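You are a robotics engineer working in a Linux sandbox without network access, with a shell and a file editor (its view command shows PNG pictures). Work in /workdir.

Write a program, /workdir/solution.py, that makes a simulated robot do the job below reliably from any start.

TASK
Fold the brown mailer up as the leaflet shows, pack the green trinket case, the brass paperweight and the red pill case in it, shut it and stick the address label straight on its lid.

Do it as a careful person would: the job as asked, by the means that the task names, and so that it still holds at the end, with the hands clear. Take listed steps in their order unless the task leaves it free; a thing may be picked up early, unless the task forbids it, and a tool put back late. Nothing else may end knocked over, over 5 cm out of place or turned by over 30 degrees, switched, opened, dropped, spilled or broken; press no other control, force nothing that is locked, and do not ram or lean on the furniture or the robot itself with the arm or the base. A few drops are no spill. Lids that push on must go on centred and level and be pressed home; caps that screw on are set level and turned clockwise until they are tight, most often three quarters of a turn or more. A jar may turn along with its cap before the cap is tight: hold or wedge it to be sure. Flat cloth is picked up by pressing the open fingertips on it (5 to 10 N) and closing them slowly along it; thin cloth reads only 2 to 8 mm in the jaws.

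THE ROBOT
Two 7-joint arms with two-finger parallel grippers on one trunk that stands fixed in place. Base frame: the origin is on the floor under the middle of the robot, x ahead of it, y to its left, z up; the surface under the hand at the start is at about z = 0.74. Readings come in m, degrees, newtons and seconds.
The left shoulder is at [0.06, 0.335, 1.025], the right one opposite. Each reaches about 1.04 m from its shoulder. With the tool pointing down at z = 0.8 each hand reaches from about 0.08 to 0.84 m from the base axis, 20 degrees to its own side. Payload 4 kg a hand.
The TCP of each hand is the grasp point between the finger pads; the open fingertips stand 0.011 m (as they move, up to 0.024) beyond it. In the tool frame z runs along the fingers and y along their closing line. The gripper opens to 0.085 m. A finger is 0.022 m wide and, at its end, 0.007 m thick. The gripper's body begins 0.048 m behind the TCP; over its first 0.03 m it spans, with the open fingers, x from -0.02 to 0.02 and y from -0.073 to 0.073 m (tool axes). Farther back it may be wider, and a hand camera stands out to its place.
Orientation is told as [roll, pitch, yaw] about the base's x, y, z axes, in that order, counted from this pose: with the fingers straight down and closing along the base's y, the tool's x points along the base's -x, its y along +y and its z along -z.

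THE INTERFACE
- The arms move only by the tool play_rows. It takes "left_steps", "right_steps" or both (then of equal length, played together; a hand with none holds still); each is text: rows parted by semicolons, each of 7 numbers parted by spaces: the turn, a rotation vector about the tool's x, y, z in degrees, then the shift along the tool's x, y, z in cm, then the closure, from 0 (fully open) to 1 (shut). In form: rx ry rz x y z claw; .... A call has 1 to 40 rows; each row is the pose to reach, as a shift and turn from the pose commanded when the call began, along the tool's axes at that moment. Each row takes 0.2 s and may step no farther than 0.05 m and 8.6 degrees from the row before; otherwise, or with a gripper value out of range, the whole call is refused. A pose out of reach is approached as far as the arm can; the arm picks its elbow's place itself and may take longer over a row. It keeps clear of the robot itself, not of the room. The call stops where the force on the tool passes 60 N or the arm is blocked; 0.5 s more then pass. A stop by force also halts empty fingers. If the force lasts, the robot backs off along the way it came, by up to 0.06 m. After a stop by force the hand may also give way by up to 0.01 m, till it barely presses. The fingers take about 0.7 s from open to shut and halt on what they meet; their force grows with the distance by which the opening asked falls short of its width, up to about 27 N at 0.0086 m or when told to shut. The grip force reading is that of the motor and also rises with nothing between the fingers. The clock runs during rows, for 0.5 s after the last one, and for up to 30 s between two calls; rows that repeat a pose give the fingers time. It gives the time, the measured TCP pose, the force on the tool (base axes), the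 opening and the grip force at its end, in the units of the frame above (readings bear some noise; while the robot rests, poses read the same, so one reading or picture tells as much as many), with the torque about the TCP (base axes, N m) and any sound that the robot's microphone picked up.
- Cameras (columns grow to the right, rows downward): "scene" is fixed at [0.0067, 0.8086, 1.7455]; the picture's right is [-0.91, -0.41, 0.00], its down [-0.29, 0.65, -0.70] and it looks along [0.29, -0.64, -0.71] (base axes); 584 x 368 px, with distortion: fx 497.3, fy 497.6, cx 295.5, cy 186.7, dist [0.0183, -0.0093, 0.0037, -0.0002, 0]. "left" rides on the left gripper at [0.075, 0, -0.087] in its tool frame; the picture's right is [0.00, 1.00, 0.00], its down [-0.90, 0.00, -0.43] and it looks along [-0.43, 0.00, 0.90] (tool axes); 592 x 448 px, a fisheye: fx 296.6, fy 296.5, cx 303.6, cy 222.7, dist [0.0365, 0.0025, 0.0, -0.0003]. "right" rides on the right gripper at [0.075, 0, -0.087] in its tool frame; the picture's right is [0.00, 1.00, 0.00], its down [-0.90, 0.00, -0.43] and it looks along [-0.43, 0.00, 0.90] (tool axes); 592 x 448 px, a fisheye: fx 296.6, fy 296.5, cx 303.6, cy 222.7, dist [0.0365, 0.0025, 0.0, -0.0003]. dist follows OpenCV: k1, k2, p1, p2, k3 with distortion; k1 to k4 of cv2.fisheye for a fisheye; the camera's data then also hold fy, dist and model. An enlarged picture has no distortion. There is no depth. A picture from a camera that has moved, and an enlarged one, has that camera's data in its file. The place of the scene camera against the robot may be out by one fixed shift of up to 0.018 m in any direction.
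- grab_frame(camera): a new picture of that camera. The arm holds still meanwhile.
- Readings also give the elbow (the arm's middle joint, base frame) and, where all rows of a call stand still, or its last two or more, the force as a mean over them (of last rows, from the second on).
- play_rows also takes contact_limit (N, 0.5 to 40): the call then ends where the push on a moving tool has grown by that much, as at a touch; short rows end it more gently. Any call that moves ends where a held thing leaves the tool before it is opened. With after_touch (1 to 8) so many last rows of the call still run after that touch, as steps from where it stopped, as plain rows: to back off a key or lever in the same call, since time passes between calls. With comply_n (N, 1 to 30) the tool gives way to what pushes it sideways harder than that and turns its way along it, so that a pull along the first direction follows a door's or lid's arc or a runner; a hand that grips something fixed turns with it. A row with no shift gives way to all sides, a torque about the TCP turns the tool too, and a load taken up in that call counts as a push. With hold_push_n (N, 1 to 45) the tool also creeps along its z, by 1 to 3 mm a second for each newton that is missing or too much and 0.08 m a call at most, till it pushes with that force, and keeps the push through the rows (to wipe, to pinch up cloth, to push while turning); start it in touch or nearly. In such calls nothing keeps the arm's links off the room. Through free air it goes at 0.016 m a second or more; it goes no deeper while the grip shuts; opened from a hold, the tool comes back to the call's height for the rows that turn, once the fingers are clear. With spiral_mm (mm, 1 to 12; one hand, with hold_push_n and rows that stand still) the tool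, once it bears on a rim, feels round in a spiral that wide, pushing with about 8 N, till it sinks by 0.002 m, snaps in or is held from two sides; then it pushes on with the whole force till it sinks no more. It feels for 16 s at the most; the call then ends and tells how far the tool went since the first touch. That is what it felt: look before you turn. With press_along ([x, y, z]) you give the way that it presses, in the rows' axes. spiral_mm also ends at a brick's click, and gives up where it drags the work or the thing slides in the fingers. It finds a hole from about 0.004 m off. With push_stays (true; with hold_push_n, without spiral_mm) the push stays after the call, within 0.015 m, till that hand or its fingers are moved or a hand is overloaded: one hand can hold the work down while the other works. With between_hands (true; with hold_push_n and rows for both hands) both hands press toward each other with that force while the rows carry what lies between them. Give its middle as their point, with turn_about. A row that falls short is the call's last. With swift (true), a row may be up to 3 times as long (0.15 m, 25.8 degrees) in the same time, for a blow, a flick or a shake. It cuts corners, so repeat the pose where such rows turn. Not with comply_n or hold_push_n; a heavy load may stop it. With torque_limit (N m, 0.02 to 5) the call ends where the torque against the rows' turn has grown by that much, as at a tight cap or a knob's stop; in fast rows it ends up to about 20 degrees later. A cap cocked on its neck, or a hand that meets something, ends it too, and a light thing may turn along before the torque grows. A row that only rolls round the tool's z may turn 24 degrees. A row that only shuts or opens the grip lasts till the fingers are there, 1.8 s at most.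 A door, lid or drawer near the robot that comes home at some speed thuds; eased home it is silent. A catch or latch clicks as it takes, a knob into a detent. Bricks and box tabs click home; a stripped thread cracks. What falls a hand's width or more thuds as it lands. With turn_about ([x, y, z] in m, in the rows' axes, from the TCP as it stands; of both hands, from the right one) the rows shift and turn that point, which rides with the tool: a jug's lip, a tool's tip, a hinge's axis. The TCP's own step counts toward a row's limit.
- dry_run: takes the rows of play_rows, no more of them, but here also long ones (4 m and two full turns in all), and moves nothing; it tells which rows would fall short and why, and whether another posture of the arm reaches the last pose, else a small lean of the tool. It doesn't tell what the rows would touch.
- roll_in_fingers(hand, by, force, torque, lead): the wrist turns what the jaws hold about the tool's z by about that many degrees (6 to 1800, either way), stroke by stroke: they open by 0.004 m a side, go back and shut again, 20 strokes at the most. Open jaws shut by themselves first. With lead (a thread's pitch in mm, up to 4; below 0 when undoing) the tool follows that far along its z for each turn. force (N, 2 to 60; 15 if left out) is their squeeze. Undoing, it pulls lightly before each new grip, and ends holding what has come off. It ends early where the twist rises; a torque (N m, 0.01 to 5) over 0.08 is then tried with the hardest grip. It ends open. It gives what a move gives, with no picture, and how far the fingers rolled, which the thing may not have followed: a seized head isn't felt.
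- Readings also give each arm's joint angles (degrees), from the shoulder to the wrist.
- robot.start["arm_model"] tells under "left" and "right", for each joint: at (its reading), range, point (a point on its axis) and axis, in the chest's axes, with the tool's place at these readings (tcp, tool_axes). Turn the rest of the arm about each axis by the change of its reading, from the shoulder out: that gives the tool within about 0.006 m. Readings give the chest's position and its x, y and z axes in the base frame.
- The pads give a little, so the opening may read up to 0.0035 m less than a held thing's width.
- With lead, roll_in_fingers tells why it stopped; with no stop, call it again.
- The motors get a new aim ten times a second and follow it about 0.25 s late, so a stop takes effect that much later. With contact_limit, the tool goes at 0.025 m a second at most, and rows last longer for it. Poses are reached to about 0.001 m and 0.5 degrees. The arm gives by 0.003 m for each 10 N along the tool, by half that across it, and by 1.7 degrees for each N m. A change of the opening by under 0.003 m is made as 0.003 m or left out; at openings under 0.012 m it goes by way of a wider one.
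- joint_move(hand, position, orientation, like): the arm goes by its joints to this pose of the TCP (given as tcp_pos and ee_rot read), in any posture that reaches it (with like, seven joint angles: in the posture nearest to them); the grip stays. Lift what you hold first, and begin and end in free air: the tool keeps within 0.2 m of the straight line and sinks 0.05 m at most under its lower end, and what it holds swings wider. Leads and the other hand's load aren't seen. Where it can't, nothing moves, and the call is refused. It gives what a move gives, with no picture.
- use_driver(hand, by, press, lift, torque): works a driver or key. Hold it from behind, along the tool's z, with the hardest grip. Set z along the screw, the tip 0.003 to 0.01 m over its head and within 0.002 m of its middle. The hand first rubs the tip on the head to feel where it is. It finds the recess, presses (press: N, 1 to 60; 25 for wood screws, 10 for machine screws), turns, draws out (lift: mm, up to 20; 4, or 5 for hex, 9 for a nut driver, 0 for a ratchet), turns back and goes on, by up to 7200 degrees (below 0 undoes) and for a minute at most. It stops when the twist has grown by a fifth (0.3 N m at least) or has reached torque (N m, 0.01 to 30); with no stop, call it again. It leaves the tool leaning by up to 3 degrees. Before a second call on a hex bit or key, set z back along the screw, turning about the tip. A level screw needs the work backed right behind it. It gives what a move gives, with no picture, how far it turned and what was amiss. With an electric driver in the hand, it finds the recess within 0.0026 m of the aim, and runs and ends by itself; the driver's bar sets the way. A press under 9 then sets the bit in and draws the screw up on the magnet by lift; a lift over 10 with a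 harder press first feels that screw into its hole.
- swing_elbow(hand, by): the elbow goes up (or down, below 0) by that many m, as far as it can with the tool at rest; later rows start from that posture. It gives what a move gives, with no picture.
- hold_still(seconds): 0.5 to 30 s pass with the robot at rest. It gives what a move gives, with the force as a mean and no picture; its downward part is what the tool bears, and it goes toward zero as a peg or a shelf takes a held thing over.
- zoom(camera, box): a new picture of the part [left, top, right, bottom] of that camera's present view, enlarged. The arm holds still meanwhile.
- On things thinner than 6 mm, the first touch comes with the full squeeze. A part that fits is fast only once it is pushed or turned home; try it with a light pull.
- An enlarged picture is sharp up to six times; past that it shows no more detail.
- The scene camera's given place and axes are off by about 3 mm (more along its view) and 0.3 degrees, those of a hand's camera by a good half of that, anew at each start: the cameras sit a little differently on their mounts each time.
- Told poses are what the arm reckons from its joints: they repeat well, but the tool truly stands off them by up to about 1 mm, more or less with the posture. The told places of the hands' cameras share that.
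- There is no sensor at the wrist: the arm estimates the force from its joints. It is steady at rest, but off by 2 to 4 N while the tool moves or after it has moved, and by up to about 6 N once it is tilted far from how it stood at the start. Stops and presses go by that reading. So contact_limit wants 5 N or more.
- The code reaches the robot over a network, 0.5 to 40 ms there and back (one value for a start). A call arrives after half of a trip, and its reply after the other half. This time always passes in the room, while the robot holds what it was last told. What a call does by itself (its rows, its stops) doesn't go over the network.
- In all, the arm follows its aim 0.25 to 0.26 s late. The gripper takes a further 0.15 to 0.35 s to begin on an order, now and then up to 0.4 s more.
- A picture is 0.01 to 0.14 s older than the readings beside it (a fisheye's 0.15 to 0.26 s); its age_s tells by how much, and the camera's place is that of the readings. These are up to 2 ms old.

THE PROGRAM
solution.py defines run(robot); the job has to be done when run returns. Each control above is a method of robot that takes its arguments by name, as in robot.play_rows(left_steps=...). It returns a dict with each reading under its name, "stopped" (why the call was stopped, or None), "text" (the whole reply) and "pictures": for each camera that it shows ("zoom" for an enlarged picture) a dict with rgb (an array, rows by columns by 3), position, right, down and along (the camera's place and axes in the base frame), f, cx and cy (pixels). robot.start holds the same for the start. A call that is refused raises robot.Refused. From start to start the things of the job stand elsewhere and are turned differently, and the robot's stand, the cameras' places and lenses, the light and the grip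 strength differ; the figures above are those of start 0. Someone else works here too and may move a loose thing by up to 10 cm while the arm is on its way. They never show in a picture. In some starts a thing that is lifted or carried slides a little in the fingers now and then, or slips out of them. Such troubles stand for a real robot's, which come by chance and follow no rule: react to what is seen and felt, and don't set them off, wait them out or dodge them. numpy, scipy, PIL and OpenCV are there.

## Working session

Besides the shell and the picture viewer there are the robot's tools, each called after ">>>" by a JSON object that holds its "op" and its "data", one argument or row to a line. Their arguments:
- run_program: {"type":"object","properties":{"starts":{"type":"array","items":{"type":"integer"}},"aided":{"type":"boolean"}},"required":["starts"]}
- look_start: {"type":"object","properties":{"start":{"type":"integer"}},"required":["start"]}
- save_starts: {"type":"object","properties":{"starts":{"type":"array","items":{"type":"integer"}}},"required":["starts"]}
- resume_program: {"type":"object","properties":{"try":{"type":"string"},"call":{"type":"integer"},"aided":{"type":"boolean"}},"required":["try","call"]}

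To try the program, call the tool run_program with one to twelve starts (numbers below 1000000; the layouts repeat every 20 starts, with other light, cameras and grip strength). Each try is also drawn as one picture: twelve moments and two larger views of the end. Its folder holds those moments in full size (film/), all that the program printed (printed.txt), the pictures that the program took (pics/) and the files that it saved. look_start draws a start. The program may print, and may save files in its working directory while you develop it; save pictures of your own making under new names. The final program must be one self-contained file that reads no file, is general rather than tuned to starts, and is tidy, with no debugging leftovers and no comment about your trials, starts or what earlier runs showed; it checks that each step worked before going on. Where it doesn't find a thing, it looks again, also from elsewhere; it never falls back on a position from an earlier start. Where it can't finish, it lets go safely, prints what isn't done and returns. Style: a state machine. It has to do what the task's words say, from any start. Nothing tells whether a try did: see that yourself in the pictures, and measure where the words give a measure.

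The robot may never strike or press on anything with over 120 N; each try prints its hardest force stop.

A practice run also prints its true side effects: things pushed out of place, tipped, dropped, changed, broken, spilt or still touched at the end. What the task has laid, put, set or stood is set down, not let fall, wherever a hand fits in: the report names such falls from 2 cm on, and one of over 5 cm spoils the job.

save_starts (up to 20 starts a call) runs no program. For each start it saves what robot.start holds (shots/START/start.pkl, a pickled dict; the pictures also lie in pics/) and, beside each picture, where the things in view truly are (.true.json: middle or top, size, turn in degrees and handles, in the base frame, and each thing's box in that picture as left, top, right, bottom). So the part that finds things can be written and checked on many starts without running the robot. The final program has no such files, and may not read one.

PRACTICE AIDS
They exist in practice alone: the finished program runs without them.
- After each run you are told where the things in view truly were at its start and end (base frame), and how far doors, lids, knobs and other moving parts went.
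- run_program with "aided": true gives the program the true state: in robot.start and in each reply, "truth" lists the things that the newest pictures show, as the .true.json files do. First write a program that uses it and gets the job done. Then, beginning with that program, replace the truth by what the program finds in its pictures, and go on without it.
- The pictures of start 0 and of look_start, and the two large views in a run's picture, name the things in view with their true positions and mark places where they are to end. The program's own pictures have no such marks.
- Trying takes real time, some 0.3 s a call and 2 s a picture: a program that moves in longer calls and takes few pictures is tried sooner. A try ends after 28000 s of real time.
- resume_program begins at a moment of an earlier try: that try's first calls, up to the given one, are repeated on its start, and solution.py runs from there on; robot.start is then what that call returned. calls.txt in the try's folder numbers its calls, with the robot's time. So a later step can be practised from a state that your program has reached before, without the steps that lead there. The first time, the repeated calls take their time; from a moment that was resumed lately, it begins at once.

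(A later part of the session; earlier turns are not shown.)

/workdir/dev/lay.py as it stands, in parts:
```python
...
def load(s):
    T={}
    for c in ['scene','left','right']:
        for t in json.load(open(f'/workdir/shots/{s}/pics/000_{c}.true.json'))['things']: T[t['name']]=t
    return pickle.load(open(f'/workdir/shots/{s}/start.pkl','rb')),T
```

```bash
cd /workdir; cat dev/hooks.py dev/dbg.py dev/fake.py dev/build.py dev/L dev/vt.py dev/lay.py
```

```text
class Dev(Job):
    """records every look, logs vision against truth, falls back on truth when GUIDE is set"""
    def __init__(self, robot):
        Job.__init__(self, robot); self.k = 0; self.T = {}; self.step = 0; self.tag = ''
        if RESUME:
            self.__dict__.update(loads(RESUME['self'])); robot.n = RESUME['n']; self.arms.command = self.__dict__.pop('cmd')
    def save(self):
        keep = {k: v for k, v in self.__dict__.items() if k not in ('robot', 'arms', 'seen')}; keep['cmd'] = self.arms.command
        pickle.dump(dict(n=self.robot.n, self=dumps(keep)), open('state_%d.pkl' % self.step, 'wb'))
    def views(self, hands=HANDS):
        self.robot.shots = []
        V = Job.views(self, hands); self.k += 1; self.T = {}
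        for r in self.robot.shots: self.T.update({t['name']: t for t in r.get('truth') or []})
        pickle.dump(dumps(dict(tag=self.tag, hands=list(hands), reading={k: v for k, v in self.arms.reading.items() if k not in ('pictures', 'truth')}, T=self.T, lens=self.lens,
            pics=[{**r['pictures'][h], 'rgb': cv2.imencode('.png', r['pictures'][h]['rgb'])[1]} for h, r in zip(hands, self.robot.shots)],
            mailer=self.mailer, unsure=self.unsure, items=self.items, table=self.table)), open('look_%03d.pkl' % self.k, 'wb'))
        return V
    def look(self):
        t = time.process_time(); unsure = [c[0] for c in self.unsure]; moved = 0; note = ''
        try: moved = Job.look(self)
        except Trouble:
            note = 'LOST'
            if not GUIDE: log(' %d LOST' % self.k); raise
            self.unsure = []
        m = self.T.get('brown mailer'); s = self.mailer
        if m:
            e = self.box.local(vec(*m['centre'])*1000)[:2]; ey = wrap(m['yaw']-s['yaw']); note += ' e%.0f,%.0f,%.0f' % (*e, ey)
            if m['tilt']: note += ' tilt%d' % m['tilt']
            if GUIDE and (np.abs(e).max() > 3.5 or abs(ey) > 2):
                s.update(x=m['centre'][0]*1000, y=m['centre'][1]*1000, yaw=m['yaw']); self.box = frame_of(s); note += ' GUIDED'; moved = 0
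        for n in MAILER.creases:
            t = self.T.get('brown mailer ' + TRUE_NAME.get(n, n))
            if t and (n in unsure or abs(t['now']-s[n]) > 9):
                note += ' %s=%.0f/%.0f' % (short(n), t['now'], s[n])
                if GUIDE and abs(t['now']-s[n]) > 9: s[n] = t['now']
            elif n in unsure: note += ' %s=?/%.0f' % (short(n), s[n])
        log(' %d%s%s' % (self.k, note.replace('-0,', '0,'), ' mv%.0f' % moved if moved > 4 else ''))
        return moved
    def check_grip(self, name):
        log(' w%.1f' % self.arms.width('right')); Job.check_grip(self, name)
    def pick(self, name, tilts):
        f, tilt = Job.pick(self, name, tilts); t = self.T.get(name)
        if t: log(' pick %s e%.0f,%.0f' % (name[:3], *f.local(vec(*t['centre'])*1000)[:2]))
        return f, tilt
    def pack(self, name):
        Job.pack(self, name)
        log(' in:' + ' '.join('%s(%.0f,%.0f,%.0f)' % (n[0], *self.box.local(vec(*self.T[n]['centre'])*1000)) for n in self.packed if n in self.T))
    def slide(self, goal, *a):
        log(' goal(%.0f,%.0f,%.0f)' % (*goal.origin[:2], goal.yaw)); Job.slide(self, goal, *a)
    def survey(self):
        Job.survey(self)
        log(' lens', np.array(list(self.lens.values())), 'edge', self.table.edge, 'leaf', self.table.leaflet[:, 0].min(initial=9999), 'items', len(self.items))


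class Sim(Job):
    """kinematics only: no pictures"""
    tag = ''
    def save(self): pass
    def views(self, hands=HANDS): return []
    def look(self): self.seen = []; self.unsure = []; return 0
    def survey(self):
        T = FAKE.T; F = lambda n: Frame((*vec(*T[n]['centre'][:2])*1000, TABLE), T[n]['yaw'])
        Job.look_from_above.__call__ if 0 else None
        for side, hand in HAND_OF.items(): self.arms.jump(hand, Pose(vec(480, -side * 250, TABLE + 300), TOOL_DOWN), POSTURE)
        self.box = F('brown mailer'); self.mailer = blank = MAILER.lying(*self.box.origin[:2], self.box.yaw)
        self.look_from_above(430, 220, 340, 10)
        for inward in (10, 95): self.look_from_above(min(max(blank["x"] + 90, 470), 610), 185, 200, inward, blank["y"])
        self.table = Table(FAKE.edge, F('address label'), FAKE.leaflet); self.items = {n: F(n) for n in ITEM_SIZE}
        g = globals(); g['find_items'] = lambda v, k: dict(k); g['fit'] = lambda v, b, s, *a: (s, 1, {})
        self.arms.width = lambda h: self.arms.command[h].opening + 10 if self.arms.command[h].opening else 3
    def watch_label(self, hand): return 0
    def slide(self, goal, *a):
        FAKE.notes.append('(%.0f,%.0f,%.0f)' % (*goal.origin[:2], goal.yaw)); Job.slide(self, goal, *a)


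def run(robot):
    if not FAKE: robot = Spy(robot)
    J = (Sim if FAKE else Dev)(robot)
    for i in range(J.step if not FAKE else 0, min(len(STEPS), LAST_STEP + 1)):
        name, *args = STEPS[i]; J.tag = '%d%s' % (i, name[:6])
        if FAKE: FAKE.tag = J.tag; FAKE.job = J; getattr(J, name)(*args); continue
        for attempt in range(2):
            log('\n%s #%d t%.0f:' % (J.tag, robot.n, J.arms.reading['clock']))
            try: getattr(J, name)(*args); break
            except Trouble as e:
                log(' TROUBLE', e); snap(robot, 'trouble_%d_%d' % (i, attempt), ('scene', 'left', 'right'))
                if attempt: return
                J.withdraw()
                if J.mailer:
                    try: J.stand_by(J.lookout); J.look()
                    except Trouble as e: log(' TROUBLE', e); return
        J.step = i + 1; J.save()


import pickle, time, io
np.set_printoptions(precision=1, suppress=True, linewidth=200)
FAKE = None
TRUE_NAME = {'flap': 'tuck flap', 'left wing': 'left lid wing', 'right wing': 'right lid wing'}
def short(n): return {'lid': 'LID', 'flap': 'TF'}.get(n) or ''.join(w[0] for w in n.split())
class _P(pickle.Pickler):
    def persistent_id(s, o):
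        if type(o).__name__ in ('Pose', 'Frame', 'Table'): return (type(o).__name__, dumps(o.__dict__))
class _U(pickle.Unpickler):
    def persistent_load(s, p):
        o = object.__new__(globals()[p[0]]); o.__dict__.update(loads(p[1])); return o
def dumps(o): f = io.BytesIO(); _P(f).dump(o); return f.getvalue()
def loads(b): return _U(io.BytesIO(b)).load()
def snap(robot, name, cams=('scene',)):
    for c in cams: cv2.imwrite('%s_%s.png' % (name, c[0]), robot.grab_frame(camera=c)['pictures'][c]['rgb'][:, :, ::-1])
def log(*a):
    with open('log.txt', 'a') as f: print(*a, file=f, end='')
class Spy:
    def __init__(self, robot):
        self._r = robot; self.start = robot.start; self.Refused = robot.Refused; self.n = 0; self.shots = []
    def __getattr__(self, name):
        f = getattr(self._r, name)
        def call(**k):
            self.n += 1
            r = f(**k)
            if name == 'grab_frame': self.shots.append(r)
            else:
                with open('trace.txt', 'a') as t:
                    print(self.n, name[:4], 't%.0f' % r['clock'], *['%s%s F%s w%.1f' % (h[0], np.int32(np.round(np.array(r[h+'_tcp_pos'])*1000)), np.int32(r[h+'_force']), r[h+'_gripper_width']*1000) for h in HANDS], file=t)
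            known = ('clock', 'left_', 'right_', 'chest', 'left joints', 'right joints', 'stops so far', 'taken')
            extra = [l[:130] for l in r['text'].split('\n') if not l.startswith(known)]
            if extra and name not in ('zoom', 'dry_run'): log(' {#%d %s}' % (self.n, '|'.join(extra)))
            return r
        return call
"""Offline kinematic stand-in: IK feasibility + hand/hand + hand/table clearance."""
import numpy as np, pickle, sys
from scipy.spatial.transform import Rotation as Rot
sys.path.insert(0, '/workdir/dev')
from lay import load
R0 = np.diag([-1.0, 1.0, -1.0])
def rod(a, t):
    K = np.array([[0,-a[2],a[1]],[a[2],0,-a[0]],[-a[1],a[0],0]])
    return np.eye(3)+np.sin(t)*K+(1-np.cos(t))*K@K
class Arm:
    def __init__(s, m):
        s.q0=np.radians(m['at']); s.lim=np.radians(m['range']); s.pt=np.array(m['point'])+[0,0,1.0247]
        s.ax=np.array(m['axis']); s.ax/=np.linalg.norm(s.ax,axis=1)[:,None]
        s.tcp=np.array(m['tcp'])+[0,0,1.0247]; s.R=Rot.from_matrix(np.array(m['tool_axes']).T).as_matrix(); s.q=s.q0.copy()
    def fk(s,q):
        R=np.eye(3); t=np.zeros(3); P=[];A=[]
        for i in range(7):
            P.append(R@s.pt[i]+t); A.append(R@s.ax[i])
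            r=rod(s.ax[i],q[i]-s.q0[i]); t=t+R@(s.pt[i]-r@s.pt[i]); R=R@r
        p=R@s.tcp+t; P=np.array(P);A=np.array(A)
        return p,R@s.R,np.vstack([np.cross(A,p-P).T,A.T]),P
    def ik(s,p,R,q,it=25,null=True):
        q=q.copy()
        for k in range(it):
            pp,RR,J,P=s.fk(q); e=np.r_[p-pp,0.3*Rot.from_matrix(R@RR.T).as_rotvec()]; J=J*np.array([1,1,1,.3,.3,.3])[:,None]
            lo=q-s.lim[:,0]; hi=s.lim[:,1]-q; m=np.radians(15)
            g=np.maximum(0,m-lo)-np.maximum(0,m-hi)
            if np.abs(e).max()<2e-4 and (k>=3 or not g.any()): break
            free=np.ones(7)
            for _ in range(3):
                Jf=J*free; Ji=Jf.T@np.linalg.inv(Jf@Jf.T+2e-5*np.eye(6)); dq=Ji@e
                if null and k<3: dq+=np.clip((np.diag(free)-Ji@Jf)@g*0.5,-0.03,0.03)
                bad=((q+dq<s.lim[:,0])|(q+dq>s.lim[:,1]))&(free>0)&(np.minimum(lo,hi)<1e-6)
                if not bad.any(): break
                free[bad]=0
            dq*=min(1,0.3/max(1e-9,np.abs(dq).max())); q=np.clip(q+dq,s.lim[:,0],s.lim[:,1])
        pp,RR,_,_=s.fk(q)
        return q,np.linalg.norm(p-pp)*1000,np.degrees(Rot.from_matrix(R@RR.T).magnitude())
    def margin(s,q=None):
        q=s.q if q is None else q
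        m=np.degrees(np.minimum(q-s.lim[:,0],s.lim[:,1]-q)); return m.min(),int(m.argmin())+1
def reach(w): return np.sqrt(57.5**2-(w/2-5.5)**2)-33.2
def boxes(w):
    """(lo,hi) boxes in the tool frame about the TCP, mm"""
    t=reach(w); h=w/2; B=[]
    for sg in (1,-1):
        def add(x,y0,y1,z0,z1): B.append(([-x,min(sg*y0,sg*y1),z0],[x,max(sg*y0,sg*y1),z1]))
        add(11,h,h+7,t-8,t); add(11,h,h+12,t-38,t-8); add(14,h,h+29,t-52,t-39)
        yo=63+10*w/85; y0=h+31
        for k in range(4):
            z1=t-52+(-70-(t-52))*k/4; z0=t-52+(-70-(t-52))*(k+1)/4
            add(17,max(0,h*(1-k/3)),y0+(yo-y0)*(k+1)/4,z0,z1)
    B+=[([-20,-35,-80],[20,35,-44]),([-20,-42-31*w/85,-95],[20,42+31*w/85,-70]),([-37,-26,-300],[37,26,-78]),([-26,-40,-300],[26,40,-78]),
        ([60,-18,-116],[98,18,-76]),([37,-12,-118],[62,12,-100]),([-58,-16,-124],[-35,16,-81]),([37,-46,-183],[82,46,-136])]
    return np.array(B,float)
def cloud(w,step=8):
    out=[]
    for lo,hi in boxes(w):
        g=[np.linspace(lo[i],hi[i],max(2,int((hi[i]-lo[i])/step)+1)) for i in range(3)]
        G=np.stack(np.meshgrid(*g,indexing='ij'),-1).reshape(-1,3)
        out.append(G[(np.isclose(G,lo)|np.isclose(G,hi)).sum(1)>=2])
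    return np.vstack(out)
_C={}
def hand_points(p,R,w):
    k=round(w/2)*2
    if k not in _C: _C[k]=cloud(min(k,85))
    return p+_C[k]@R.T
def dist(points,p,R,w,detail=False):
    B=boxes(w); L=(points-p)@R
    d=np.maximum(B[None,:,0]-L[:,None],L[:,None]-B[None,:,1])
    D=np.linalg.norm(np.maximum(d,0),axis=2)+np.minimum(d.max(2),0)
    if detail:
        i,j=np.unravel_index(D.argmin(),D.shape); return D[i,j],i,L[i]
    return D.min()
class Fake:
    class Refused(Exception): pass
    def __init__(s,n):
        s.start,s.T=load(n); s.n=n; s.start['truth']=list(s.T.values()); s.clock=0; s.notes=[]; s.tag=''; s.calls=0
        s.arm={h:Arm(s.start['arm_model'][h]) for h in ('left','right')}
        s.cmd={h:(np.array(s.start[h+'_tcp_pos']),Rot.from_euler('xyz',s.start[h+'_ee_rot'],degrees=True).as_matrix()@R0,85.) for h in s.arm}
        s.stats={}; s.trace=[]
    def reply(s):
        r={'stopped':None,'text':'','clock':s.clock,'pictures':s.start['pictures'],'truth':s.start['truth']}
        for h,(p,R,w) in s.cmd.items():
            r[h+'_tcp_pos']=p.tolist(); r[h+'_ee_rot']=Rot.from_matrix(R@R0).as_euler('xyz',degrees=True).tolist()
            r[h+'_force']=[0,0,0]; r[h+'_moment']=[0,0,0]; r[h+'_gripper_width']=w/1000; r[h+'_gripper_force']=0; r[h+'_joint angles']=np.degrees(s.arm[h].q).tolist()
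        return r
    def check(s,errs):
        st=s.stats.setdefault(s.tag,{'err':(0,''),'margin':(999,''),'hh':999,'table':(999,'')})
        for h,e in errs.items():
            st['err']=max(st['err'],(e,h[0])); m,j=s.arm[h].margin(); st['margin']=min(st['margin'],(m,h[0]+str(j)))
        (pl,Rl,wl),(pr,Rr,wr)=s.cmd['left'],s.cmd['right']
        Lp,Rp=hand_points(pl*1000,Rl,wl),hand_points(pr*1000,Rr,wr)
        if np.linalg.norm(pl-pr)<0.45: st['hh']=min(st['hh'],dist(Lp,pr*1000,Rr,wr))
        S={}
        for h,a in s.arm.items():
            p,R,_,P=a.fk(a.q); pts=[P[1],P[3],P[5],p-R[:,2]*0.13]
            S[h]=np.vstack([np.linspace(pts[i],pts[i+1],14) for i in range(3)])*1000
        st['aa']=min(st.get('aa',999),np.linalg.norm(S['left'][:,None]-S['right'][None],axis=2).min()-100)
        for P,(p,R,w),h in ((Lp,s.cmd['left'],'l'),(Rp,s.cmd['right'],'r')):
            far=((P-p*1000)@R[:,2])<reach(w)-9
            st['table']=min(st['table'],(P[far,2].min()-min(740,P[:,2].min()),h))
        s.trace.append((s.tag,dict(s.cmd),{h:np.degrees(a.q) for h,a in s.arm.items()}))
    def play_rows(s,left_steps=None,right_steps=None,**k):
        s.calls+=1
        rows={h:np.array([[float(v) for v in r.split()] for r in t.split(';')]) for h,t in (('left',left_steps),('right',right_steps)) if t}
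        base=dict(s.cmd); n=len(next(iter(rows.values()))); assert n<=40
        for i in range(n):
            errs={}
            for h,r in rows.items():
                p0,Rb,_=base[h]; p=p0+Rb@r[i,3:6]/100; R=Rb@Rot.from_rotvec(r[i,:3],degrees=True).as_matrix()
                lim=3 if k.get('swift') else 1
                assert np.linalg.norm(p-s.cmd[h][0])<=0.05*lim and np.degrees(Rot.from_matrix(R@s.cmd[h][1].T).magnitude())<=8.6*lim,(s.tag,'step')
                s.cmd[h]=(p,R,85*(1-r[i,6])); a=s.arm[h]; a.q,ep,er=a.ik(p,R,a.q); errs[h]=max(ep,er)
            s.check(errs)
        s.clock+=0.2*n+0.5
        return s.reply()
    def joint_move(s,hand,position,orientation,like=None):
        s.calls+=1
        a=s.arm[hand]; p=np.array(position); R=Rot.from_euler('xyz',orientation,degrees=True).as_matrix()@R0
        seeds=[np.radians(like)] if like is not None else [np.r_[a.q[:6],a.q[6]+d] for d in (0,-2,2,-4,4)]
        best=min((a.ik(p,R,np.clip(q,a.lim[:,0],a.lim[:,1]),80) for q in seeds),key=lambda r:(max(r[1:])>0.5,np.abs(r[0]-a.q).sum()))
        a.q=best[0]; s.cmd[hand]=(p,R,s.cmd[hand][2]); s.check({hand:max(best[1:])}); s.clock+=3
        return s.reply()
    def hold_still(s,seconds): s.clock+=seconds; return s.reply()
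    def grab_frame(s,camera): return s.reply()
    def report(s,all=False):
        out=[]
        for t,v in s.stats.items():
            bad=[]
            if v['err'][0]>0.8: bad.append('ERR %s%.0f'%(v['err'][1],v['err'][0]))
            if v['margin'][0]<4 or all: bad.append('j:%s=%.0f'%(v['margin'][1],v['margin'][0]))
            if v['hh']<8 or all: bad.append('hh=%.0f'%v['hh'])
            if v['aa']<25 or all: bad.append('aa=%.0f'%v['aa'])
            if v['table'][0]<2 or all: bad.append('tab:%s=%.0f'%(v['table'][1],v['table'][0]))
            if bad: out.append('%s[%s]'%(t,' '.join(bad)))
        return 't=%.0f '%s.clock+' '.join(out)
if __name__=='__main__':
    import importlib.util, os
    spec=importlib.util.spec_from_file_location('sol','/workdir/solution.py'); m=importlib.util.module_from_spec(spec); spec.loader.exec_module(m)
    os.makedirs('/tmp/fk',exist_ok=True); os.chdir('/tmp/fk')
    al='-a' in sys.argv
    for n in [int(a) for a in sys.argv[1:] if a!='-a'] or range(20):
        f=Fake(n)
        if os.environ.get('POSE'):
            x,y,a=map(float,os.environ['POSE'].split(',')); f.T['brown mailer'].update(centre=[x/1000,y/1000,0.741],yaw=a)
        m.FAKE=f; m.run(f); print(n,f.report(al))
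"""build.py [last=N] [from=RUN:STEP] [guide=1]"""
import sys, pickle, glob
o = dict(a.split('=') for a in sys.argv[1:])
res = None
if 'from' in o:
    r, st = o['from'].split(':'); d = sorted(glob.glob("/workdir/runs/%s*" % r))[0]
    res = pickle.load(open('%s/state_%s.pkl' % (d, st), 'rb'))
    print('resume', d.split('/')[-1], 'call', res['n'])
src = ''.join(open('/workdir/dev/%s.py' % n).read() for n in ('motion', 'shapes', 'vision', 'plan', 'job', 'dbg', 'hooks'))
open('/workdir/solution.py', 'w').write(src + '\nRESUME = %r\nLAST_STEP = %d\nGUIDE = %d\n' % (res, int(o.get('last', 99)), int(o.get('guide', 0))))
#!/bin/bash
# L run [regex of steps]
for f in /workdir/runs/$1*/log.txt; do echo "== $(basename $(dirname $f))"; grep -E "${2:-.}" $f | cut -c1-${W:-420}; done
"""vision test helpers"""
import sys, time, pickle, glob
sys.path.insert(0,'/workdir/dev')
exec(''.join(open('/workdir/dev/%s.py' % n).read() for n in ('motion','shapes','vision')))
np.set_printoptions(precision=1,suppress=True,linewidth=200)
class R: pass
def new_lens(): return {(h,k):0.0 for h in HANDS for k in LENS_ERRORS}
def spheres_of(reading):
    r=R(); r.start=reading; a=Arms(r)
    return [np.concatenate(v) for v in zip(*[hand_spheres(a.measured(h),1000*np.array(reading[h+'_elbow'])) for h in HANDS])]
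def draw(view,pairs,sign=None,raw=False):
    c=view.colour; g=c[...,2]; im=np.clip(np.exp(np.stack([g-c[...,1],g,g+c[...,0]],-1))-4,0,255)
    if sign: im=np.repeat(np.clip(view.signs[sign]*120+60,0,255)[...,None],3,2)
    im[view.open==0]*=np.array([1,.55,.55]); im=np.ascontiguousarray(im.astype(np.uint8))
    for body,state in pairs:
        if state is None: continue
        if raw:
            for r in body.rings(state): cv2.polylines(im,[np.int32(view.project(r)*16)],True,(255,255,0),1,cv2.LINE_AA,4)
        o,p,e,n=outline_samples(view,body,state)
        if not len(e): continue
        d=edge_offsets(view,body.sign,e,n,4)
        for q,k in zip(e,d): cv2.circle(im,tuple(np.int32(q*16)),22,(0,255,0) if abs(k)<2 else (0,0,255),-1,cv2.LINE_AA,4)
    return im
def sheet(ims,cols,w=None,out='/workdir/v.png'):
    if w: ims=[cv2.resize(x,(w,x.shape[0]*w//x.shape[1]),interpolation=cv2.INTER_AREA) for x in ims]
    ims=ims+[ims[0]*0]*(-len(ims)%cols)
    cv2.imwrite(out,np.vstack([np.hstack(ims[i:i+cols]) for i in range(0,len(ims),cols)]))
def err(s,t,period=360):
    if s is None: return 'None'
    return '%.0f,%.0f'%(s['x']-1000*t['centre'][0],s['y']-1000*t['centre'][1])+(',%.1f'%wrap(s['yaw']-t['yaw'],period) if period else '')
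import json,pickle,sys,numpy as np
def load(s):
    T={}
    for c in ['scene','left','right']:
        for t in json.load(open(f'/workdir/shots/{s}/pics/000_{c}.true.json'))['things']: T[t['name']]=t
    return pickle.load(open(f'/workdir/shots/{s}/start.pkl','rb')),T
```

```bash
cd /workdir; python3 - <<'E'
import sys; sys.path.insert(0,'dev')
from lay import load
s,T=load(0)
for k,t in T.items(): print(k, {a:b for a,b in t.items() if a not in ('name','box')})
E
python3 dev/build.py last=0; ls runs | tail -3
```

```text
brown mailer {'centre': [0.448, -0.01, 0.741], 'size': [0.206, 0.113, 0.003], 'yaw': -55.0, 'tilt': 0, 'foot_top_z': [0.74, 0.743]}
green trinket case {'centre': [0.625, -0.235, 0.748], 'size': [0.04, 0.072, 0.017], 'yaw': 74.0, 'tilt': 0, 'foot_top_z': [0.74, 0.757]}
brown mailer inside {'top': [0.452, -0.008, 0.743], 'size': [0.162, 0.086], 'yaw': -55.0}
brass paperweight {'centre': [0.458, -0.35, 0.748], 'size': [0.044, 0.044, 0.017], 'yaw': -109.0, 'tilt': 0, 'foot_top_z': [0.74, 0.757]}
red pill case {'centre': [0.338, -0.247, 0.749], 'size': [0.048, 0.048, 0.018], 'yaw': 55.0, 'tilt': 0, 'foot_top_z': [0.74, 0.758]}
address label {'centre': [0.493, 0.333, 0.815], 'size': [0.06, 0.084, 0.0], 'yaw': -107.0, 'tilt': 0, 'foot_top_z': [0.814, 0.816]}
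brown mailer right front ear {'centre': [0.451, -0.161, 0.741], 'handles': [[0.465, -0.174, 0.741]], 'moves': 'turns', 'axis': [-0.82, -0.57, 0.0], 'pivot': [0.435, -0.141, 0.741], 'now': -0.0, 'shut_open': [90.0, 0.0]}
brown mailer right inner wall {'centre': [0.561, -0.171, 0.741], 'handles': [[0.573, -0.188, 0.741]], 'moves': 'turns', 'axis': [-0.82, -0.57, 0.0], 'pivot': [0.545, -0.148, 0.741], 'now': 0.0, 'shut_open': [90.0, 0.0]}
brown mailer right wall top {'centre': [0.543, -0.145, 0.741], 'moves': 'turns', 'axis': [-0.82, -0.57, 0.0], 'pivot': [0.541, -0.142, 0.741], 'now': 0.0, 'shut_open': [90.0, 0.0]}
brown mailer right outer wall {'centre': [0.524, -0.119, 0.741], 'moves': 'turns', 'axis': [-0.82, -0.57, 0.0], 'pivot': [0.507, -0.095, 0.741], 'now': -0.0, 'shut_open': [90.0, 0.0]}
brown mailer left back ear {'centre': [0.446, 0.141, 0.741], 'handles': [[0.431, 0.154, 0.741]], 'moves': 'turns', 'axis': [0.82, 0.57, 0.0], 'pivot': [0.462, 0.121, 0.741], 'now': 0.0, 'shut_open': [90.0, 0.0]}
brown mailer left outer wall {'centre': [0.372, 0.099, 0.741], 'moves': 'turns', 'axis': [0.82, 0.57, 0.0], 'pivot': [0.389, 0.075, 0.741], 'now': -0.0, 'shut_open': [90.0, 0.0]}
brown mailer left wall top {'centre': [0.354, 0.125, 0.741], 'moves': 'turns', 'axis': [0.82, 0.57, 0.0], 'pivot': [0.356, 0.122, 0.741], 'now': 0.0, 'shut_open': [90.0, 0.0]}
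brown mailer left lid wing {'centre': [0.523, 0.18, 0.741], 'handles': [[0.522, 0.203, 0.741]], 'moves': 'turns', 'axis': [0.82, 0.57, 0.0], 'pivot': [0.533, 0.162, 0.741], 'now': 0.0, 'shut_open': [90.0, 0.0]}
brown mailer left inner wall {'centre': [0.336, 0.151, 0.741], 'handles': [[0.324, 0.168, 0.741]], 'moves': 'turns', 'axis': [0.82, 0.57, 0.0], 'pivot': [0.352, 0.128, 0.741], 'now': 0.0, 'shut_open': [90.0, 0.0]}
brown mailer right back ear {'centre': [0.589, -0.064, 0.741], 'handles': [[0.597, -0.082, 0.741]], 'moves': 'turns', 'axis': [-0.82, -0.57, 0.0], 'pivot': [0.576, -0.043, 0.741], 'now': 0.0, 'shut_open': [90.0, 0.0]}
028_start17
029_start17
030_start17
```

>>> {"op": "run_program", "data": {
  "starts": [0,2,3,4,5,7,8,9,10,11,12,13],
  "aided": true
}}

```text
start 0: the program ran to its end; ended at 37 s after 34 calls; force stops 0; side effects: none; picture: runs/031_start0/film.png
truly, at the start (base frame, m): brown mailer middle [0.448, -0.01, 0.741], turned -55.0 degrees; green trinket case middle [0.625, -0.235, 0.748], turned 74.0 degrees; brown mailer inside top [0.452, -0.008, 0.743], turned -55.0 degrees; brass paperweight middle [0.458, -0.35, 0.748], turned -109.0 degrees; red pill case middle [0.338, -0.247, 0.749], turned 55.0 degrees; address label middle [0.493, 0.333, 0.815], turned -107.0 degrees; brown mailer right front ear middle [0.451, -0.161, 0.741], turned to -0.0 degrees (shut 90.0, open 0.0); brown mailer right inner wall middle [0.561, -0.171, 0.741], turned to 0.0 degrees (shut 90.0, open 0.0); brown mailer right wall top middle [0.543, -0.145, 0.741], turned to 0.0 degrees (shut 90.0, open 0.0); brown mailer right outer wall middle [0.524, -0.119, 0.741], turned to -0.0 degrees (shut 90.0, open 0.0); brown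 mailer left back ear middle [0.446, 0.141, 0.741], turned to 0.0 degrees (shut 90.0, open 0.0); brown mailer left outer wall middle [0.372, 0.099, 0.741], turned to -0.0 degrees (shut 90.0, open 0.0); brown mailer left wall top middle [0.354, 0.125, 0.741], turned to 0.0 degrees (shut 90.0, open 0.0); brown mailer left lid wing middle [0.523, 0.18, 0.741], turned to 0.0 degrees (shut 90.0, open 0.0); brown mailer left inner wall middle [0.336, 0.151, 0.741], turned to 0.0 degrees (shut 90.0, open 0.0); brown mailer right back ear middle [0.589, -0.064, 0.741], turned to 0.0 degrees (shut 90.0, open 0.0)
truly, at the end (base frame, m): brown mailer middle [0.448, -0.01, 0.741], turned -55.0 degrees; green trinket case middle [0.625, -0.235, 0.748], turned 74.0 degrees; brown mailer inside top [0.452, -0.008, 0.743], turned -55.0 degrees; brass paperweight middle [0.458, -0.35, 0.748], turned -109.0 degrees; red pill case middle [0.338, -0.247, 0.749], turned 55.0 degrees; address label middle [0.493, 0.333, 0.815], turned -107.0 degrees; brown mailer left lid wing middle [0.523, 0.18, 0.741], turned to 0.0 degrees (shut 90.0, open 0.0); brown mailer right inner wall middle [0.561, -0.171, 0.741], turned to 0.0 degrees (shut 90.0, open 0.0); brown mailer right wall top middle [0.543, -0.145, 0.741], turned to 0.0 degrees (shut 90.0, open 0.0); label dispenser middle [0.565, 0.311, 0.782], turned -107.0 degrees; brown mailer right outer wall middle [0.524, -0.119, 0.741], turned to -0.0 degrees (shut 90.0, open 0.0); brown mailer right front ear middle [0.451, -0.161, 0.741], turned to -0.0 degrees (shut 90.0, open 0.0); brown mailer left back ear middle [0.446, 0.141, 0.741], turned to 0.0 degrees (shut 90.0, open 0.0); brown mailer lid middle [0.587, 0.087, 0.741], turned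 to -0.0 degrees (shut 90.0, open 0.0); brown mailer tuck flap middle [0.653, 0.133, 0.741], turned to -0.0 degrees (shut 90.0, open 0.0); brown mailer back wall middle [0.519, 0.039, 0.741], turned to -0.0 degrees (shut 90.0, open 0.0)
truly, parts that move: brown mailer right front ear turns from 90 (shut) to 0 (open) degrees: -0 at the start, -0 to -0 on the way, -0 at the end; brown mailer right inner wall turns from 90 (shut) to 0 (open) degrees: 0 at the start, 0 to 0 on the way, 0 at the end; brown mailer right wall top turns from 90 (shut) to 0 (open) degrees: 0 at the start, 0 to 0 on the way, 0 at the end; brown mailer right outer wall turns from 90 (shut) to 0 (open) degrees: -0 at the start, -0 to -0 on the way, -0 at the end; brown mailer left back ear turns from 90 (shut) to 0 (open) degrees: 0 at the start, 0 to 0 on the way, 0 at the end; brown mailer left outer wall turns from 90 (shut) to 0 (open) degrees: -0 at the start, -0 to -0 on the way, -0 at the end; brown mailer left wall top turns from 90 (shut) to 0 (open) degrees: 0 at the start, 0 to 0 on the way, 0 at the end; brown mailer left lid wing turns from 90 (shut) to 0 (open) degrees: 0 at the start, 0 to 0 on the way, 0 at the end

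start 2: the program ran to its end; ended at 13 s after 12 calls; force stops 0; side effects: none; picture: runs/031_start2/film.png
truly, at the start (base frame, m): brown mailer middle [0.436, 0.076, 0.741], turned -61.0 degrees; green trinket case middle [0.383, -0.179, 0.748], turned 96.0 degrees; brown mailer inside top [0.439, 0.078, 0.743], turned -61.0 degrees; brass paperweight middle [0.556, -0.254, 0.748], turned 69.0 degrees; red pill case middle [0.648, -0.172, 0.749], turned -112.0 degrees; address label middle [0.35, 0.4, 0.815], turned -94.0 degrees; brown mailer left lid wing middle [0.528, 0.259, 0.741], turned to 0.0 degrees (shut 90.0, open 0.0); brown mailer left back ear middle [0.448, 0.226, 0.741], turned to 0.0 degrees (shut 90.0, open 0.0); label dispenser middle [0.424, 0.395, 0.782], turned -94.0 degrees; brown mailer lid middle [0.583, 0.16, 0.741], turned to -0.0 degrees (shut 90.0, open 0.0); brown mailer back wall middle [0.51, 0.118, 0.741], turned to -0.0 degrees (shut 90.0, open 0.0); brown mailer tuck flap middle [0.653, 0.199, 0.741], turned to -0.0 degrees (shut 90.0, open 0.0); brown mailer right inner wall middle [0.532, -0.095, 0.741], turned to 0.0 degrees (shut 90.0, open 0.0); brown mailer left outer wall middle [0.37, 0.192, 0.741], turned to -0.0 degrees (shut 90.0, open 0.0); brown mailer left wall top middle [0.355, 0.22, 0.741], turned to 0.0 degrees (shut 90.0, open 0.0); brown mailer left inner wall middle [0.339, 0.248, 0.741], turned to 0.0 degrees (shut 90.0, open 0.0)
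truly, at the end (base frame, m): brown mailer middle [0.436, 0.076, 0.741], turned -61.0 degrees; green trinket case middle [0.383, -0.179, 0.748], turned 96.0 degrees; brown mailer inside top [0.439, 0.078, 0.743], turned -61.0 degrees; brass paperweight middle [0.556, -0.254, 0.748], turned 69.0 degrees; red pill case middle [0.648, -0.172, 0.749], turned -112.0 degrees; address label middle [0.35, 0.4, 0.815], turned -94.0 degrees; brown mailer left lid wing middle [0.528, 0.259, 0.741], turned to 0.0 degrees (shut 90.0, open 0.0); brown mailer right inner wall middle [0.532, -0.095, 0.741], turned to 0.0 degrees (shut 90.0, open 0.0); brown mailer right wall top middle [0.517, -0.067, 0.741], turned to 0.0 degrees (shut 90.0, open 0.0); brown mailer right outer wall middle [0.501, -0.039, 0.741], turned to -0.0 degrees (shut 90.0, open 0.0); brown mailer left back ear middle [0.448, 0.226, 0.741], turned to 0.0 degrees (shut 90.0, open 0.0); brown mailer right front ear middle [0.424, -0.074, 0.741], turned to -0.0 degrees (shut 90.0, open 0.0); brown mailer lid middle [0.583, 0.16, 0.741], turned to -0.0 degrees (shut 90.0, open 0.0); label dispenser middle [0.424, 0.395, 0.782], turned -94.0 degrees; brown mailer right back ear middle [0.57, 0.009, 0.741], turned to 0.0 degrees (shut 90.0, open 0.0); brown mailer tuck flap middle [0.653, 0.199, 0.741], turned to -0.0 degrees (shut 90.0, open 0.0)
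truly, parts that move: brown mailer left lid wing turns from 90 (shut) to 0 (open) degrees: 0 at the start, 0 to 0 on the way, 0 at the end; brown mailer left back ear turns from 90 (shut) to 0 (open) degrees: 0 at the start, 0 to 0 on the way, 0 at the end; brown mailer lid turns from 90 (shut) to 0 (open) degrees: -0 at the start, -0 to -0 on the way, -0 at the end; brown mailer back wall turns from 90 (shut) to 0 (open) degrees: -0 at the start, -0 to -0 on the way, -0 at the end; brown mailer tuck flap turns from 90 (shut) to 0 (open) degrees: -0 at the start, -0 to -0 on the way, -0 at the end; brown mailer right inner wall turns from 90 (shut) to 0 (open) degrees: 0 at the start, 0 to 0 on the way, 0 at the end; brown mailer left outer wall turns from 90 (shut) to 0 (open) degrees: -0 at the start, -0 to -0 on the way, -0 at the end; brown mailer left wall top turns from 90 (shut) to 0 (open) degrees: 0 at the start, 0 to 0 on the way, 0 at the end

start 3: the program ran to its end; ended at 13 s after 12 calls; force stops 0; side effects: none; picture: runs/031_start3/film.png
truly, at the start (base frame, m): brown mailer middle [0.332, 0.047, 0.741], turned -92.0 degrees; green trinket case middle [0.315, -0.329, 0.748], turned -136.0 degrees; brown mailer inside top [0.336, 0.047, 0.743], turned -92.0 degrees; brass paperweight middle [0.491, -0.197, 0.748], turned -27.0 degrees; red pill case middle [0.426, -0.308, 0.749], turned 145.0 degrees; address label middle [0.465, 0.299, 0.815], turned -53.0 degrees; brown mailer lid middle [0.502, 0.04, 0.741], turned to -0.0 degrees (shut 90.0, open 0.0); brown mailer tuck flap middle [0.582, 0.036, 0.741], turned to -0.0 degrees (shut 90.0, open 0.0); brown mailer left lid wing middle [0.507, 0.153, 0.741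], turned to 0.0 degrees (shut 90.0, open 0.0); brown mailer back wall middle [0.418, 0.043, 0.741], turned to -0.0 degrees (shut 90.0, open 0.0); brown mailer left back ear middle [0.422, 0.168, 0.741], turned to 0.0 degrees (shut 90.0, open 0.0); brown mailer right lid wing middle [0.498, -0.073, 0.741], turned to 0.0 degrees (shut 90.0, open 0.0); mailer leaflet middle [0.811, 0.137, 0.873], turned -97.0 degrees; brown mailer right back ear middle [0.411, -0.081, 0.741], turned to 0.0 degrees (shut 90.0, open 0.0); brown mailer left outer wall middle [0.338, 0.18, 0.741], turned to -0.0 degrees (shut 90.0, open 0.0); label dispenser middle [0.524, 0.344, 0.782], turned -53.0 degrees
truly, at the end (base frame, m): brown mailer middle [0.332, 0.047, 0.741], turned -92.0 degrees; green trinket case middle [0.315, -0.329, 0.748], turned -136.0 degrees; brown mailer inside top [0.336, 0.047, 0.743], turned -92.0 degrees; brass paperweight middle [0.491, -0.197, 0.748], turned -27.0 degrees; red pill case middle [0.426, -0.308, 0.749], turned 145.0 degrees; address label middle [0.465, 0.299, 0.815], turned -53.0 degrees; label dispenser middle [0.524, 0.344, 0.782], turned -53.0 degrees; brown mailer right lid wing middle [0.498, -0.073, 0.741], turned to 0.0 degrees (shut 90.0, open 0.0); brown mailer left back ear middle [0.422, 0.168, 0.741], turned to 0.0 degrees (shut 90.0, open 0.0); brown mailer left lid wing middle [0.507, 0.153, 0.741], turned to 0.0 degrees (shut 90.0, open 0.0); brown mailer right back ear middle [0.411, -0.081, 0.741], turned to 0.0 degrees (shut 90.0, open 0.0); brown mailer left inner wall middle [0.341, 0.244, 0.741], turned to 0.0 degrees (shut 90.0, open 0.0); brown mailer left wall top middle [0.339, 0.212, 0.741], turned to 0.0 degrees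 (shut 90.0, open 0.0); brown mailer left outer wall middle [0.338, 0.18, 0.741], turned to -0.0 degrees (shut 90.0, open 0.0); brown mailer right inner wall middle [0.324, -0.149, 0.741], turned to 0.0 degrees (shut 90.0, open 0.0); brown mailer right wall top middle [0.325, -0.118, 0.741], turned to 0.0 degrees (shut 90.0, open 0.0)
truly, parts that move: brown mailer lid turns from 90 (shut) to 0 (open) degrees: -0 at the start, -0 to -0 on the way, -0 at the end; brown mailer tuck flap turns from 90 (shut) to 0 (open) degrees: -0 at the start, -0 to -0 on the way, -0 at the end; brown mailer left lid wing turns from 90 (shut) to 0 (open) degrees: 0 at the start, 0 to 0 on the way, 0 at the end; brown mailer back wall turns from 90 (shut) to 0 (open) degrees: -0 at the start, -0 to -0 on the way, -0 at the end; brown mailer left back ear turns from 90 (shut) to 0 (open) degrees: 0 at the start, 0 to 0 on the way, 0 at the end; brown mailer right lid wing turns from 90 (shut) to 0 (open) degrees: 0 at the start, 0 to 0 on the way, 0 at the end; brown mailer right back ear turns from 90 (shut) to 0 (open) degrees: 0 at the start, 0 to 0 on the way, 0 at the end; brown mailer left outer wall turns from 90 (shut) to 0 (open) degrees: -0 at the start, -0 to -0 on the way, -0 at the end

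start 4: the program ran to its end; ended at 12 s after 12 calls; force stops 0; side effects: none; picture: runs/031_start4/film.png
truly, at the start (base frame, m): brown mailer middle [0.432, 0.124, 0.741], turned -81.0 degrees; green trinket case middle [0.651, -0.071, 0.748], turned -139.0 degrees; brown mailer inside top [0.436, 0.125, 0.743], turned -81.0 degrees; brass paperweight middle [0.337, -0.184, 0.748], turned -6.0 degrees; red pill case middle [0.502, -0.138, 0.749], turned -131.0 degrees; address label middle [0.354, 0.39, 0.815], turned -62.0 degrees; brown mailer left back ear middle [0.494, 0.261, 0.741], turned to 0.0 degrees (shut 90.0, open 0.0); brown mailer left outer wall middle [0.41, 0.255, 0.741], turned to -0.0 degrees (shut 90.0, open 0.0); brown mailer left wall top middle [0.405, 0.287, 0.741], turned to 0.0 degrees (shut 90.0, open 0.0); brown mailer left lid wing middle [0.581, 0.264, 0.741], turned to 0.0 degrees (shut 90.0, open 0.0); brown mailer left inner wall middle [0.399, 0.318, 0.741], turned to 0.0 degrees (shut 90.0, open 0.0); brown mailer back wall middle [0.516, 0.138, 0.741], turned to -0.0 degrees (shut 90.0, open 0.0); label dispenser middle [0.42, 0.424, 0.782], turned -62.0 degrees; brown mailer right inner wall middle [0.464, -0.07, 0.741], turned to 0.0 degrees (shut 90.0, open 0.0); brown mailer lid middle [0.599, 0.152, 0.741], turned to -0.0 degrees (shut 90.0, open 0.0); brown mailer left front ear middle [0.328, 0.233, 0.741], turned to -0.0 degrees (shut 90.0, open 0.0)
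truly, at the end (base frame, m): brown mailer middle [0.432, 0.124, 0.741], turned -81.0 degrees; green trinket case middle [0.651, -0.071, 0.748], turned -139.0 degrees; brown mailer inside top [0.436, 0.125, 0.743], turned -81.0 degrees; brass paperweight middle [0.337, -0.184, 0.748], turned -6.0 degrees; red pill case middle [0.502, -0.138, 0.749], turned -131.0 degrees; address label middle [0.354, 0.39, 0.815], turned -62.0 degrees; brown mailer left back ear middle [0.494, 0.261, 0.741], turned to 0.0 degrees (shut 90.0, open 0.0); brown mailer right inner wall middle [0.464, -0.07, 0.741], turned to 0.0 degrees (shut 90.0, open 0.0); brown mailer right wall top middle [0.459, -0.039, 0.741], turned to 0.0 degrees (shut 90.0, open 0.0); brown mailer left lid wing middle [0.581, 0.264, 0.741], turned to 0.0 degrees (shut 90.0, open 0.0); brown mailer right back ear middle [0.535, 0.015, 0.741], turned to 0.0 degrees (shut 90.0, open 0.0); brown mailer right outer wall middle [0.453, -0.007, 0.741], turned to -0.0 degrees (shut 90.0, open 0.0); label dispenser middle [0.42, 0.424, 0.782], turned -62.0 degrees; brown mailer left wall top middle [0.405, 0.287, 0.741], turned to 0.0 degrees (shut 90.0, open 0.0); brown mailer left inner wall middle [0.399, 0.318, 0.741], turned to 0.0 degrees (shut 90.0, open 0.0); brown mailer left outer wall middle [0.41, 0.255, 0.741], turned to -0.0 degrees (shut 90.0, open 0.0)
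truly, parts that move: brown mailer left back ear turns from 90 (shut) to 0 (open) degrees: 0 at the start, 0 to 0 on the way, 0 at the end; brown mailer left outer wall turns from 90 (shut) to 0 (open) degrees: -0 at the start, -0 to -0 on the way, -0 at the end; brown mailer left wall top turns from 90 (shut) to 0 (open) degrees: 0 at the start, 0 to 0 on the way, 0 at the end; brown mailer left lid wing turns from 90 (shut) to 0 (open) degrees: 0 at the start, 0 to 0 on the way, 0 at the end; brown mailer left inner wall turns from 90 (shut) to 0 (open) degrees: 0 at the start, 0 to 0 on the way, 0 at the end; brown mailer back wall turns from 90 (shut) to 0 (open) degrees: -0 at the start, -0 to -0 on the way, -0 at the end; brown mailer right inner wall turns from 90 (shut) to 0 (open) degrees: 0 at the start, 0 to 0 on the way, 0 at the end; brown mailer lid turns from 90 (shut) to 0 (open) degrees: -0 at the start, -0 to -0 on the way, -0 at the end

start 5: the program ran to its end; ended at 13 s after 12 calls; force stops 0; side effects: none; picture: runs/031_start5/film.png
truly, at the start (base frame, m): brown mailer middle [0.472, -0.053, 0.741], turned -66.0 degrees; green trinket case middle [0.578, -0.313, 0.748], turned -72.0 degrees; brown mailer inside top [0.476, -0.051, 0.743], turned -66.0 degrees; brass paperweight middle [0.416, -0.333, 0.748], turned -119.0 degrees; red pill case middle [0.374, -0.231, 0.749], turned 150.0 degrees; address label middle [0.396, 0.278, 0.815], turned -77.0 degrees; brown mailer right inner wall middle [0.552, -0.233, 0.741], turned to 0.0 degrees (shut 90.0, open 0.0); brown mailer right wall top middle [0.539, -0.204, 0.741], turned to 0.0 degrees (shut 90.0, open 0.0); brown mailer right outer wall middle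 [0.526, -0.174, 0.741], turned to -0.0 degrees (shut 90.0, open 0.0); brown mailer right front ear middle [0.446, -0.201, 0.741], turned to -0.0 degrees (shut 90.0, open 0.0); brown mailer left front ear middle [0.345, 0.028, 0.741], turned to -0.0 degrees (shut 90.0, open 0.0); brown mailer right back ear middle [0.6, -0.133, 0.741], turned to 0.0 degrees (shut 90.0, open 0.0); brown mailer left outer wall middle [0.419, 0.068, 0.741], turned to -0.0 degrees (shut 90.0, open 0.0); brown mailer left wall top middle [0.406, 0.098, 0.741], turned to 0.0 degrees (shut 90.0, open 0.0); brown mailer left inner wall middle [0.393, 0.127, 0.741], turned to 0.0 degrees (shut 90.0, open 0.0); brown mailer front wall middle [0.394, -0.087, 0.741], turned to 0.0 degrees (shut 90.0, open 0.0)
truly, at the end (base frame, m): brown mailer middle [0.472, -0.053, 0.741], turned -66.0 degrees; green trinket case middle [0.578, -0.313, 0.748], turned -72.0 degrees; brown mailer inside top [0.476, -0.051, 0.743], turned -66.0 degrees; brass paperweight middle [0.416, -0.333, 0.748], turned -119.0 degrees; red pill case middle [0.374, -0.231, 0.749], turned 150.0 degrees; address label middle [0.396, 0.278, 0.815], turned -77.0 degrees; brown mailer right inner wall middle [0.552, -0.233, 0.741], turned to 0.0 degrees (shut 90.0, open 0.0); brown mailer left lid wing middle [0.583, 0.119, 0.741], turned to 0.0 degrees (shut 90.0, open 0.0); brown mailer right wall top middle [0.539, -0.204, 0.741], turned to 0.0 degrees (shut 90.0, open 0.0); brown mailer left back ear middle [0.499, 0.095, 0.741], turned to 0.0 degrees (shut 90.0, open 0.0); brown mailer right outer wall middle [0.526, -0.174, 0.741], turned to -0.0 degrees (shut 90.0, open 0.0); brown mailer right back ear middle [0.6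, -0.133, 0.741], turned to 0.0 degrees (shut 90.0, open 0.0); brown mailer right front ear middle [0.446, -0.201, 0.741], turned to -0.0 degrees (shut 90.0, open 0.0); brown mailer lid middle [0.628, 0.015, 0.741], turned to -0.0 degrees (shut 90.0, open 0.0); label dispenser middle [0.469, 0.295, 0.782], turned -77.0 degrees; brown mailer back wall middle [0.551, -0.018, 0.741], turned to -0.0 degrees (shut 90.0, open 0.0)
truly, parts that move: brown mailer right inner wall turns from 90 (shut) to 0 (open) degrees: 0 at the start, 0 to 0 on the way, 0 at the end; brown mailer right wall top turns from 90 (shut) to 0 (open) degrees: 0 at the start, 0 to 0 on the way, 0 at the end; brown mailer right outer wall turns from 90 (shut) to 0 (open) degrees: -0 at the start, -0 to -0 on the way, -0 at the end; brown mailer right front ear turns from 90 (shut) to 0 (open) degrees: -0 at the start, -0 to -0 on the way, -0 at the end; brown mailer left front ear turns from 90 (shut) to 0 (open) degrees: -0 at the start, -0 to -0 on the way, -0 at the end; brown mailer right back ear turns from 90 (shut) to 0 (open) degrees: 0 at the start, 0 to 0 on the way, 0 at the end; brown mailer left outer wall turns from 90 (shut) to 0 (open) degrees: -0 at the start, -0 to -0 on the way, -0 at the end; brown mailer left wall top turns from 90 (shut) to 0 (open) degrees: 0 at the start, 0 to 0 on the way, 0 at the end

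start 7: the program ran to its end; ended at 13 s after 12 calls; force stops 0; side effects: none; picture: runs/031_start7/film.png
truly, at the start (base frame, m): brown mailer middle [0.498, -0.06, 0.741], turned -53.0 degrees; green trinket case middle [0.715, -0.242, 0.748], turned 90.0 degrees; brown mailer inside top [0.501, -0.058, 0.743], turned -53.0 degrees; brass paperweight middle [0.496, -0.298, 0.748], turned -66.0 degrees; red pill case middle [0.388, -0.33, 0.749], turned 95.0 degrees; address label middle [0.611, 0.217, 0.815], turned -60.0 degrees; brown mailer left back ear middle [0.491, 0.09, 0.741], turned to 0.0 degrees (shut 90.0, open 0.0); brown mailer left outer wall middle [0.419, 0.046, 0.741], turned to -0.0 degrees (shut 90.0, open 0.0); brown mailer left wall top middle [0.399, 0.072, 0.741], turned to 0.0 degrees (shut 90.0, open 0.0); brown mailer left inner wall middle [0.38, 0.098, 0.741], turned to 0.0 degrees (shut 90.0, open 0.0); brown mailer right front ear middle [0.504, -0.211, 0.741], turned to -0.0 degrees (shut 90.0, open 0.0); brown mailer left lid wing middle [0.567, 0.132, 0.741], turned to 0.0 degrees (shut 90.0, open 0.0); brown mailer left front ear middle [0.356, -0.01, 0.741], turned to -0.0 degrees (shut 90.0, open 0.0); brown mailer back wall middle [0.566, -0.009, 0.741], turned to -0.0 degrees (shut 90.0, open 0.0); brown mailer right wall top middle [0.596, -0.193, 0.741], turned to 0.0 degrees (shut 90.0, open 0.0); brown mailer right outer wall middle [0.576, -0.167, 0.741], turned to -0.0 degrees (shut 90.0, open 0.0)
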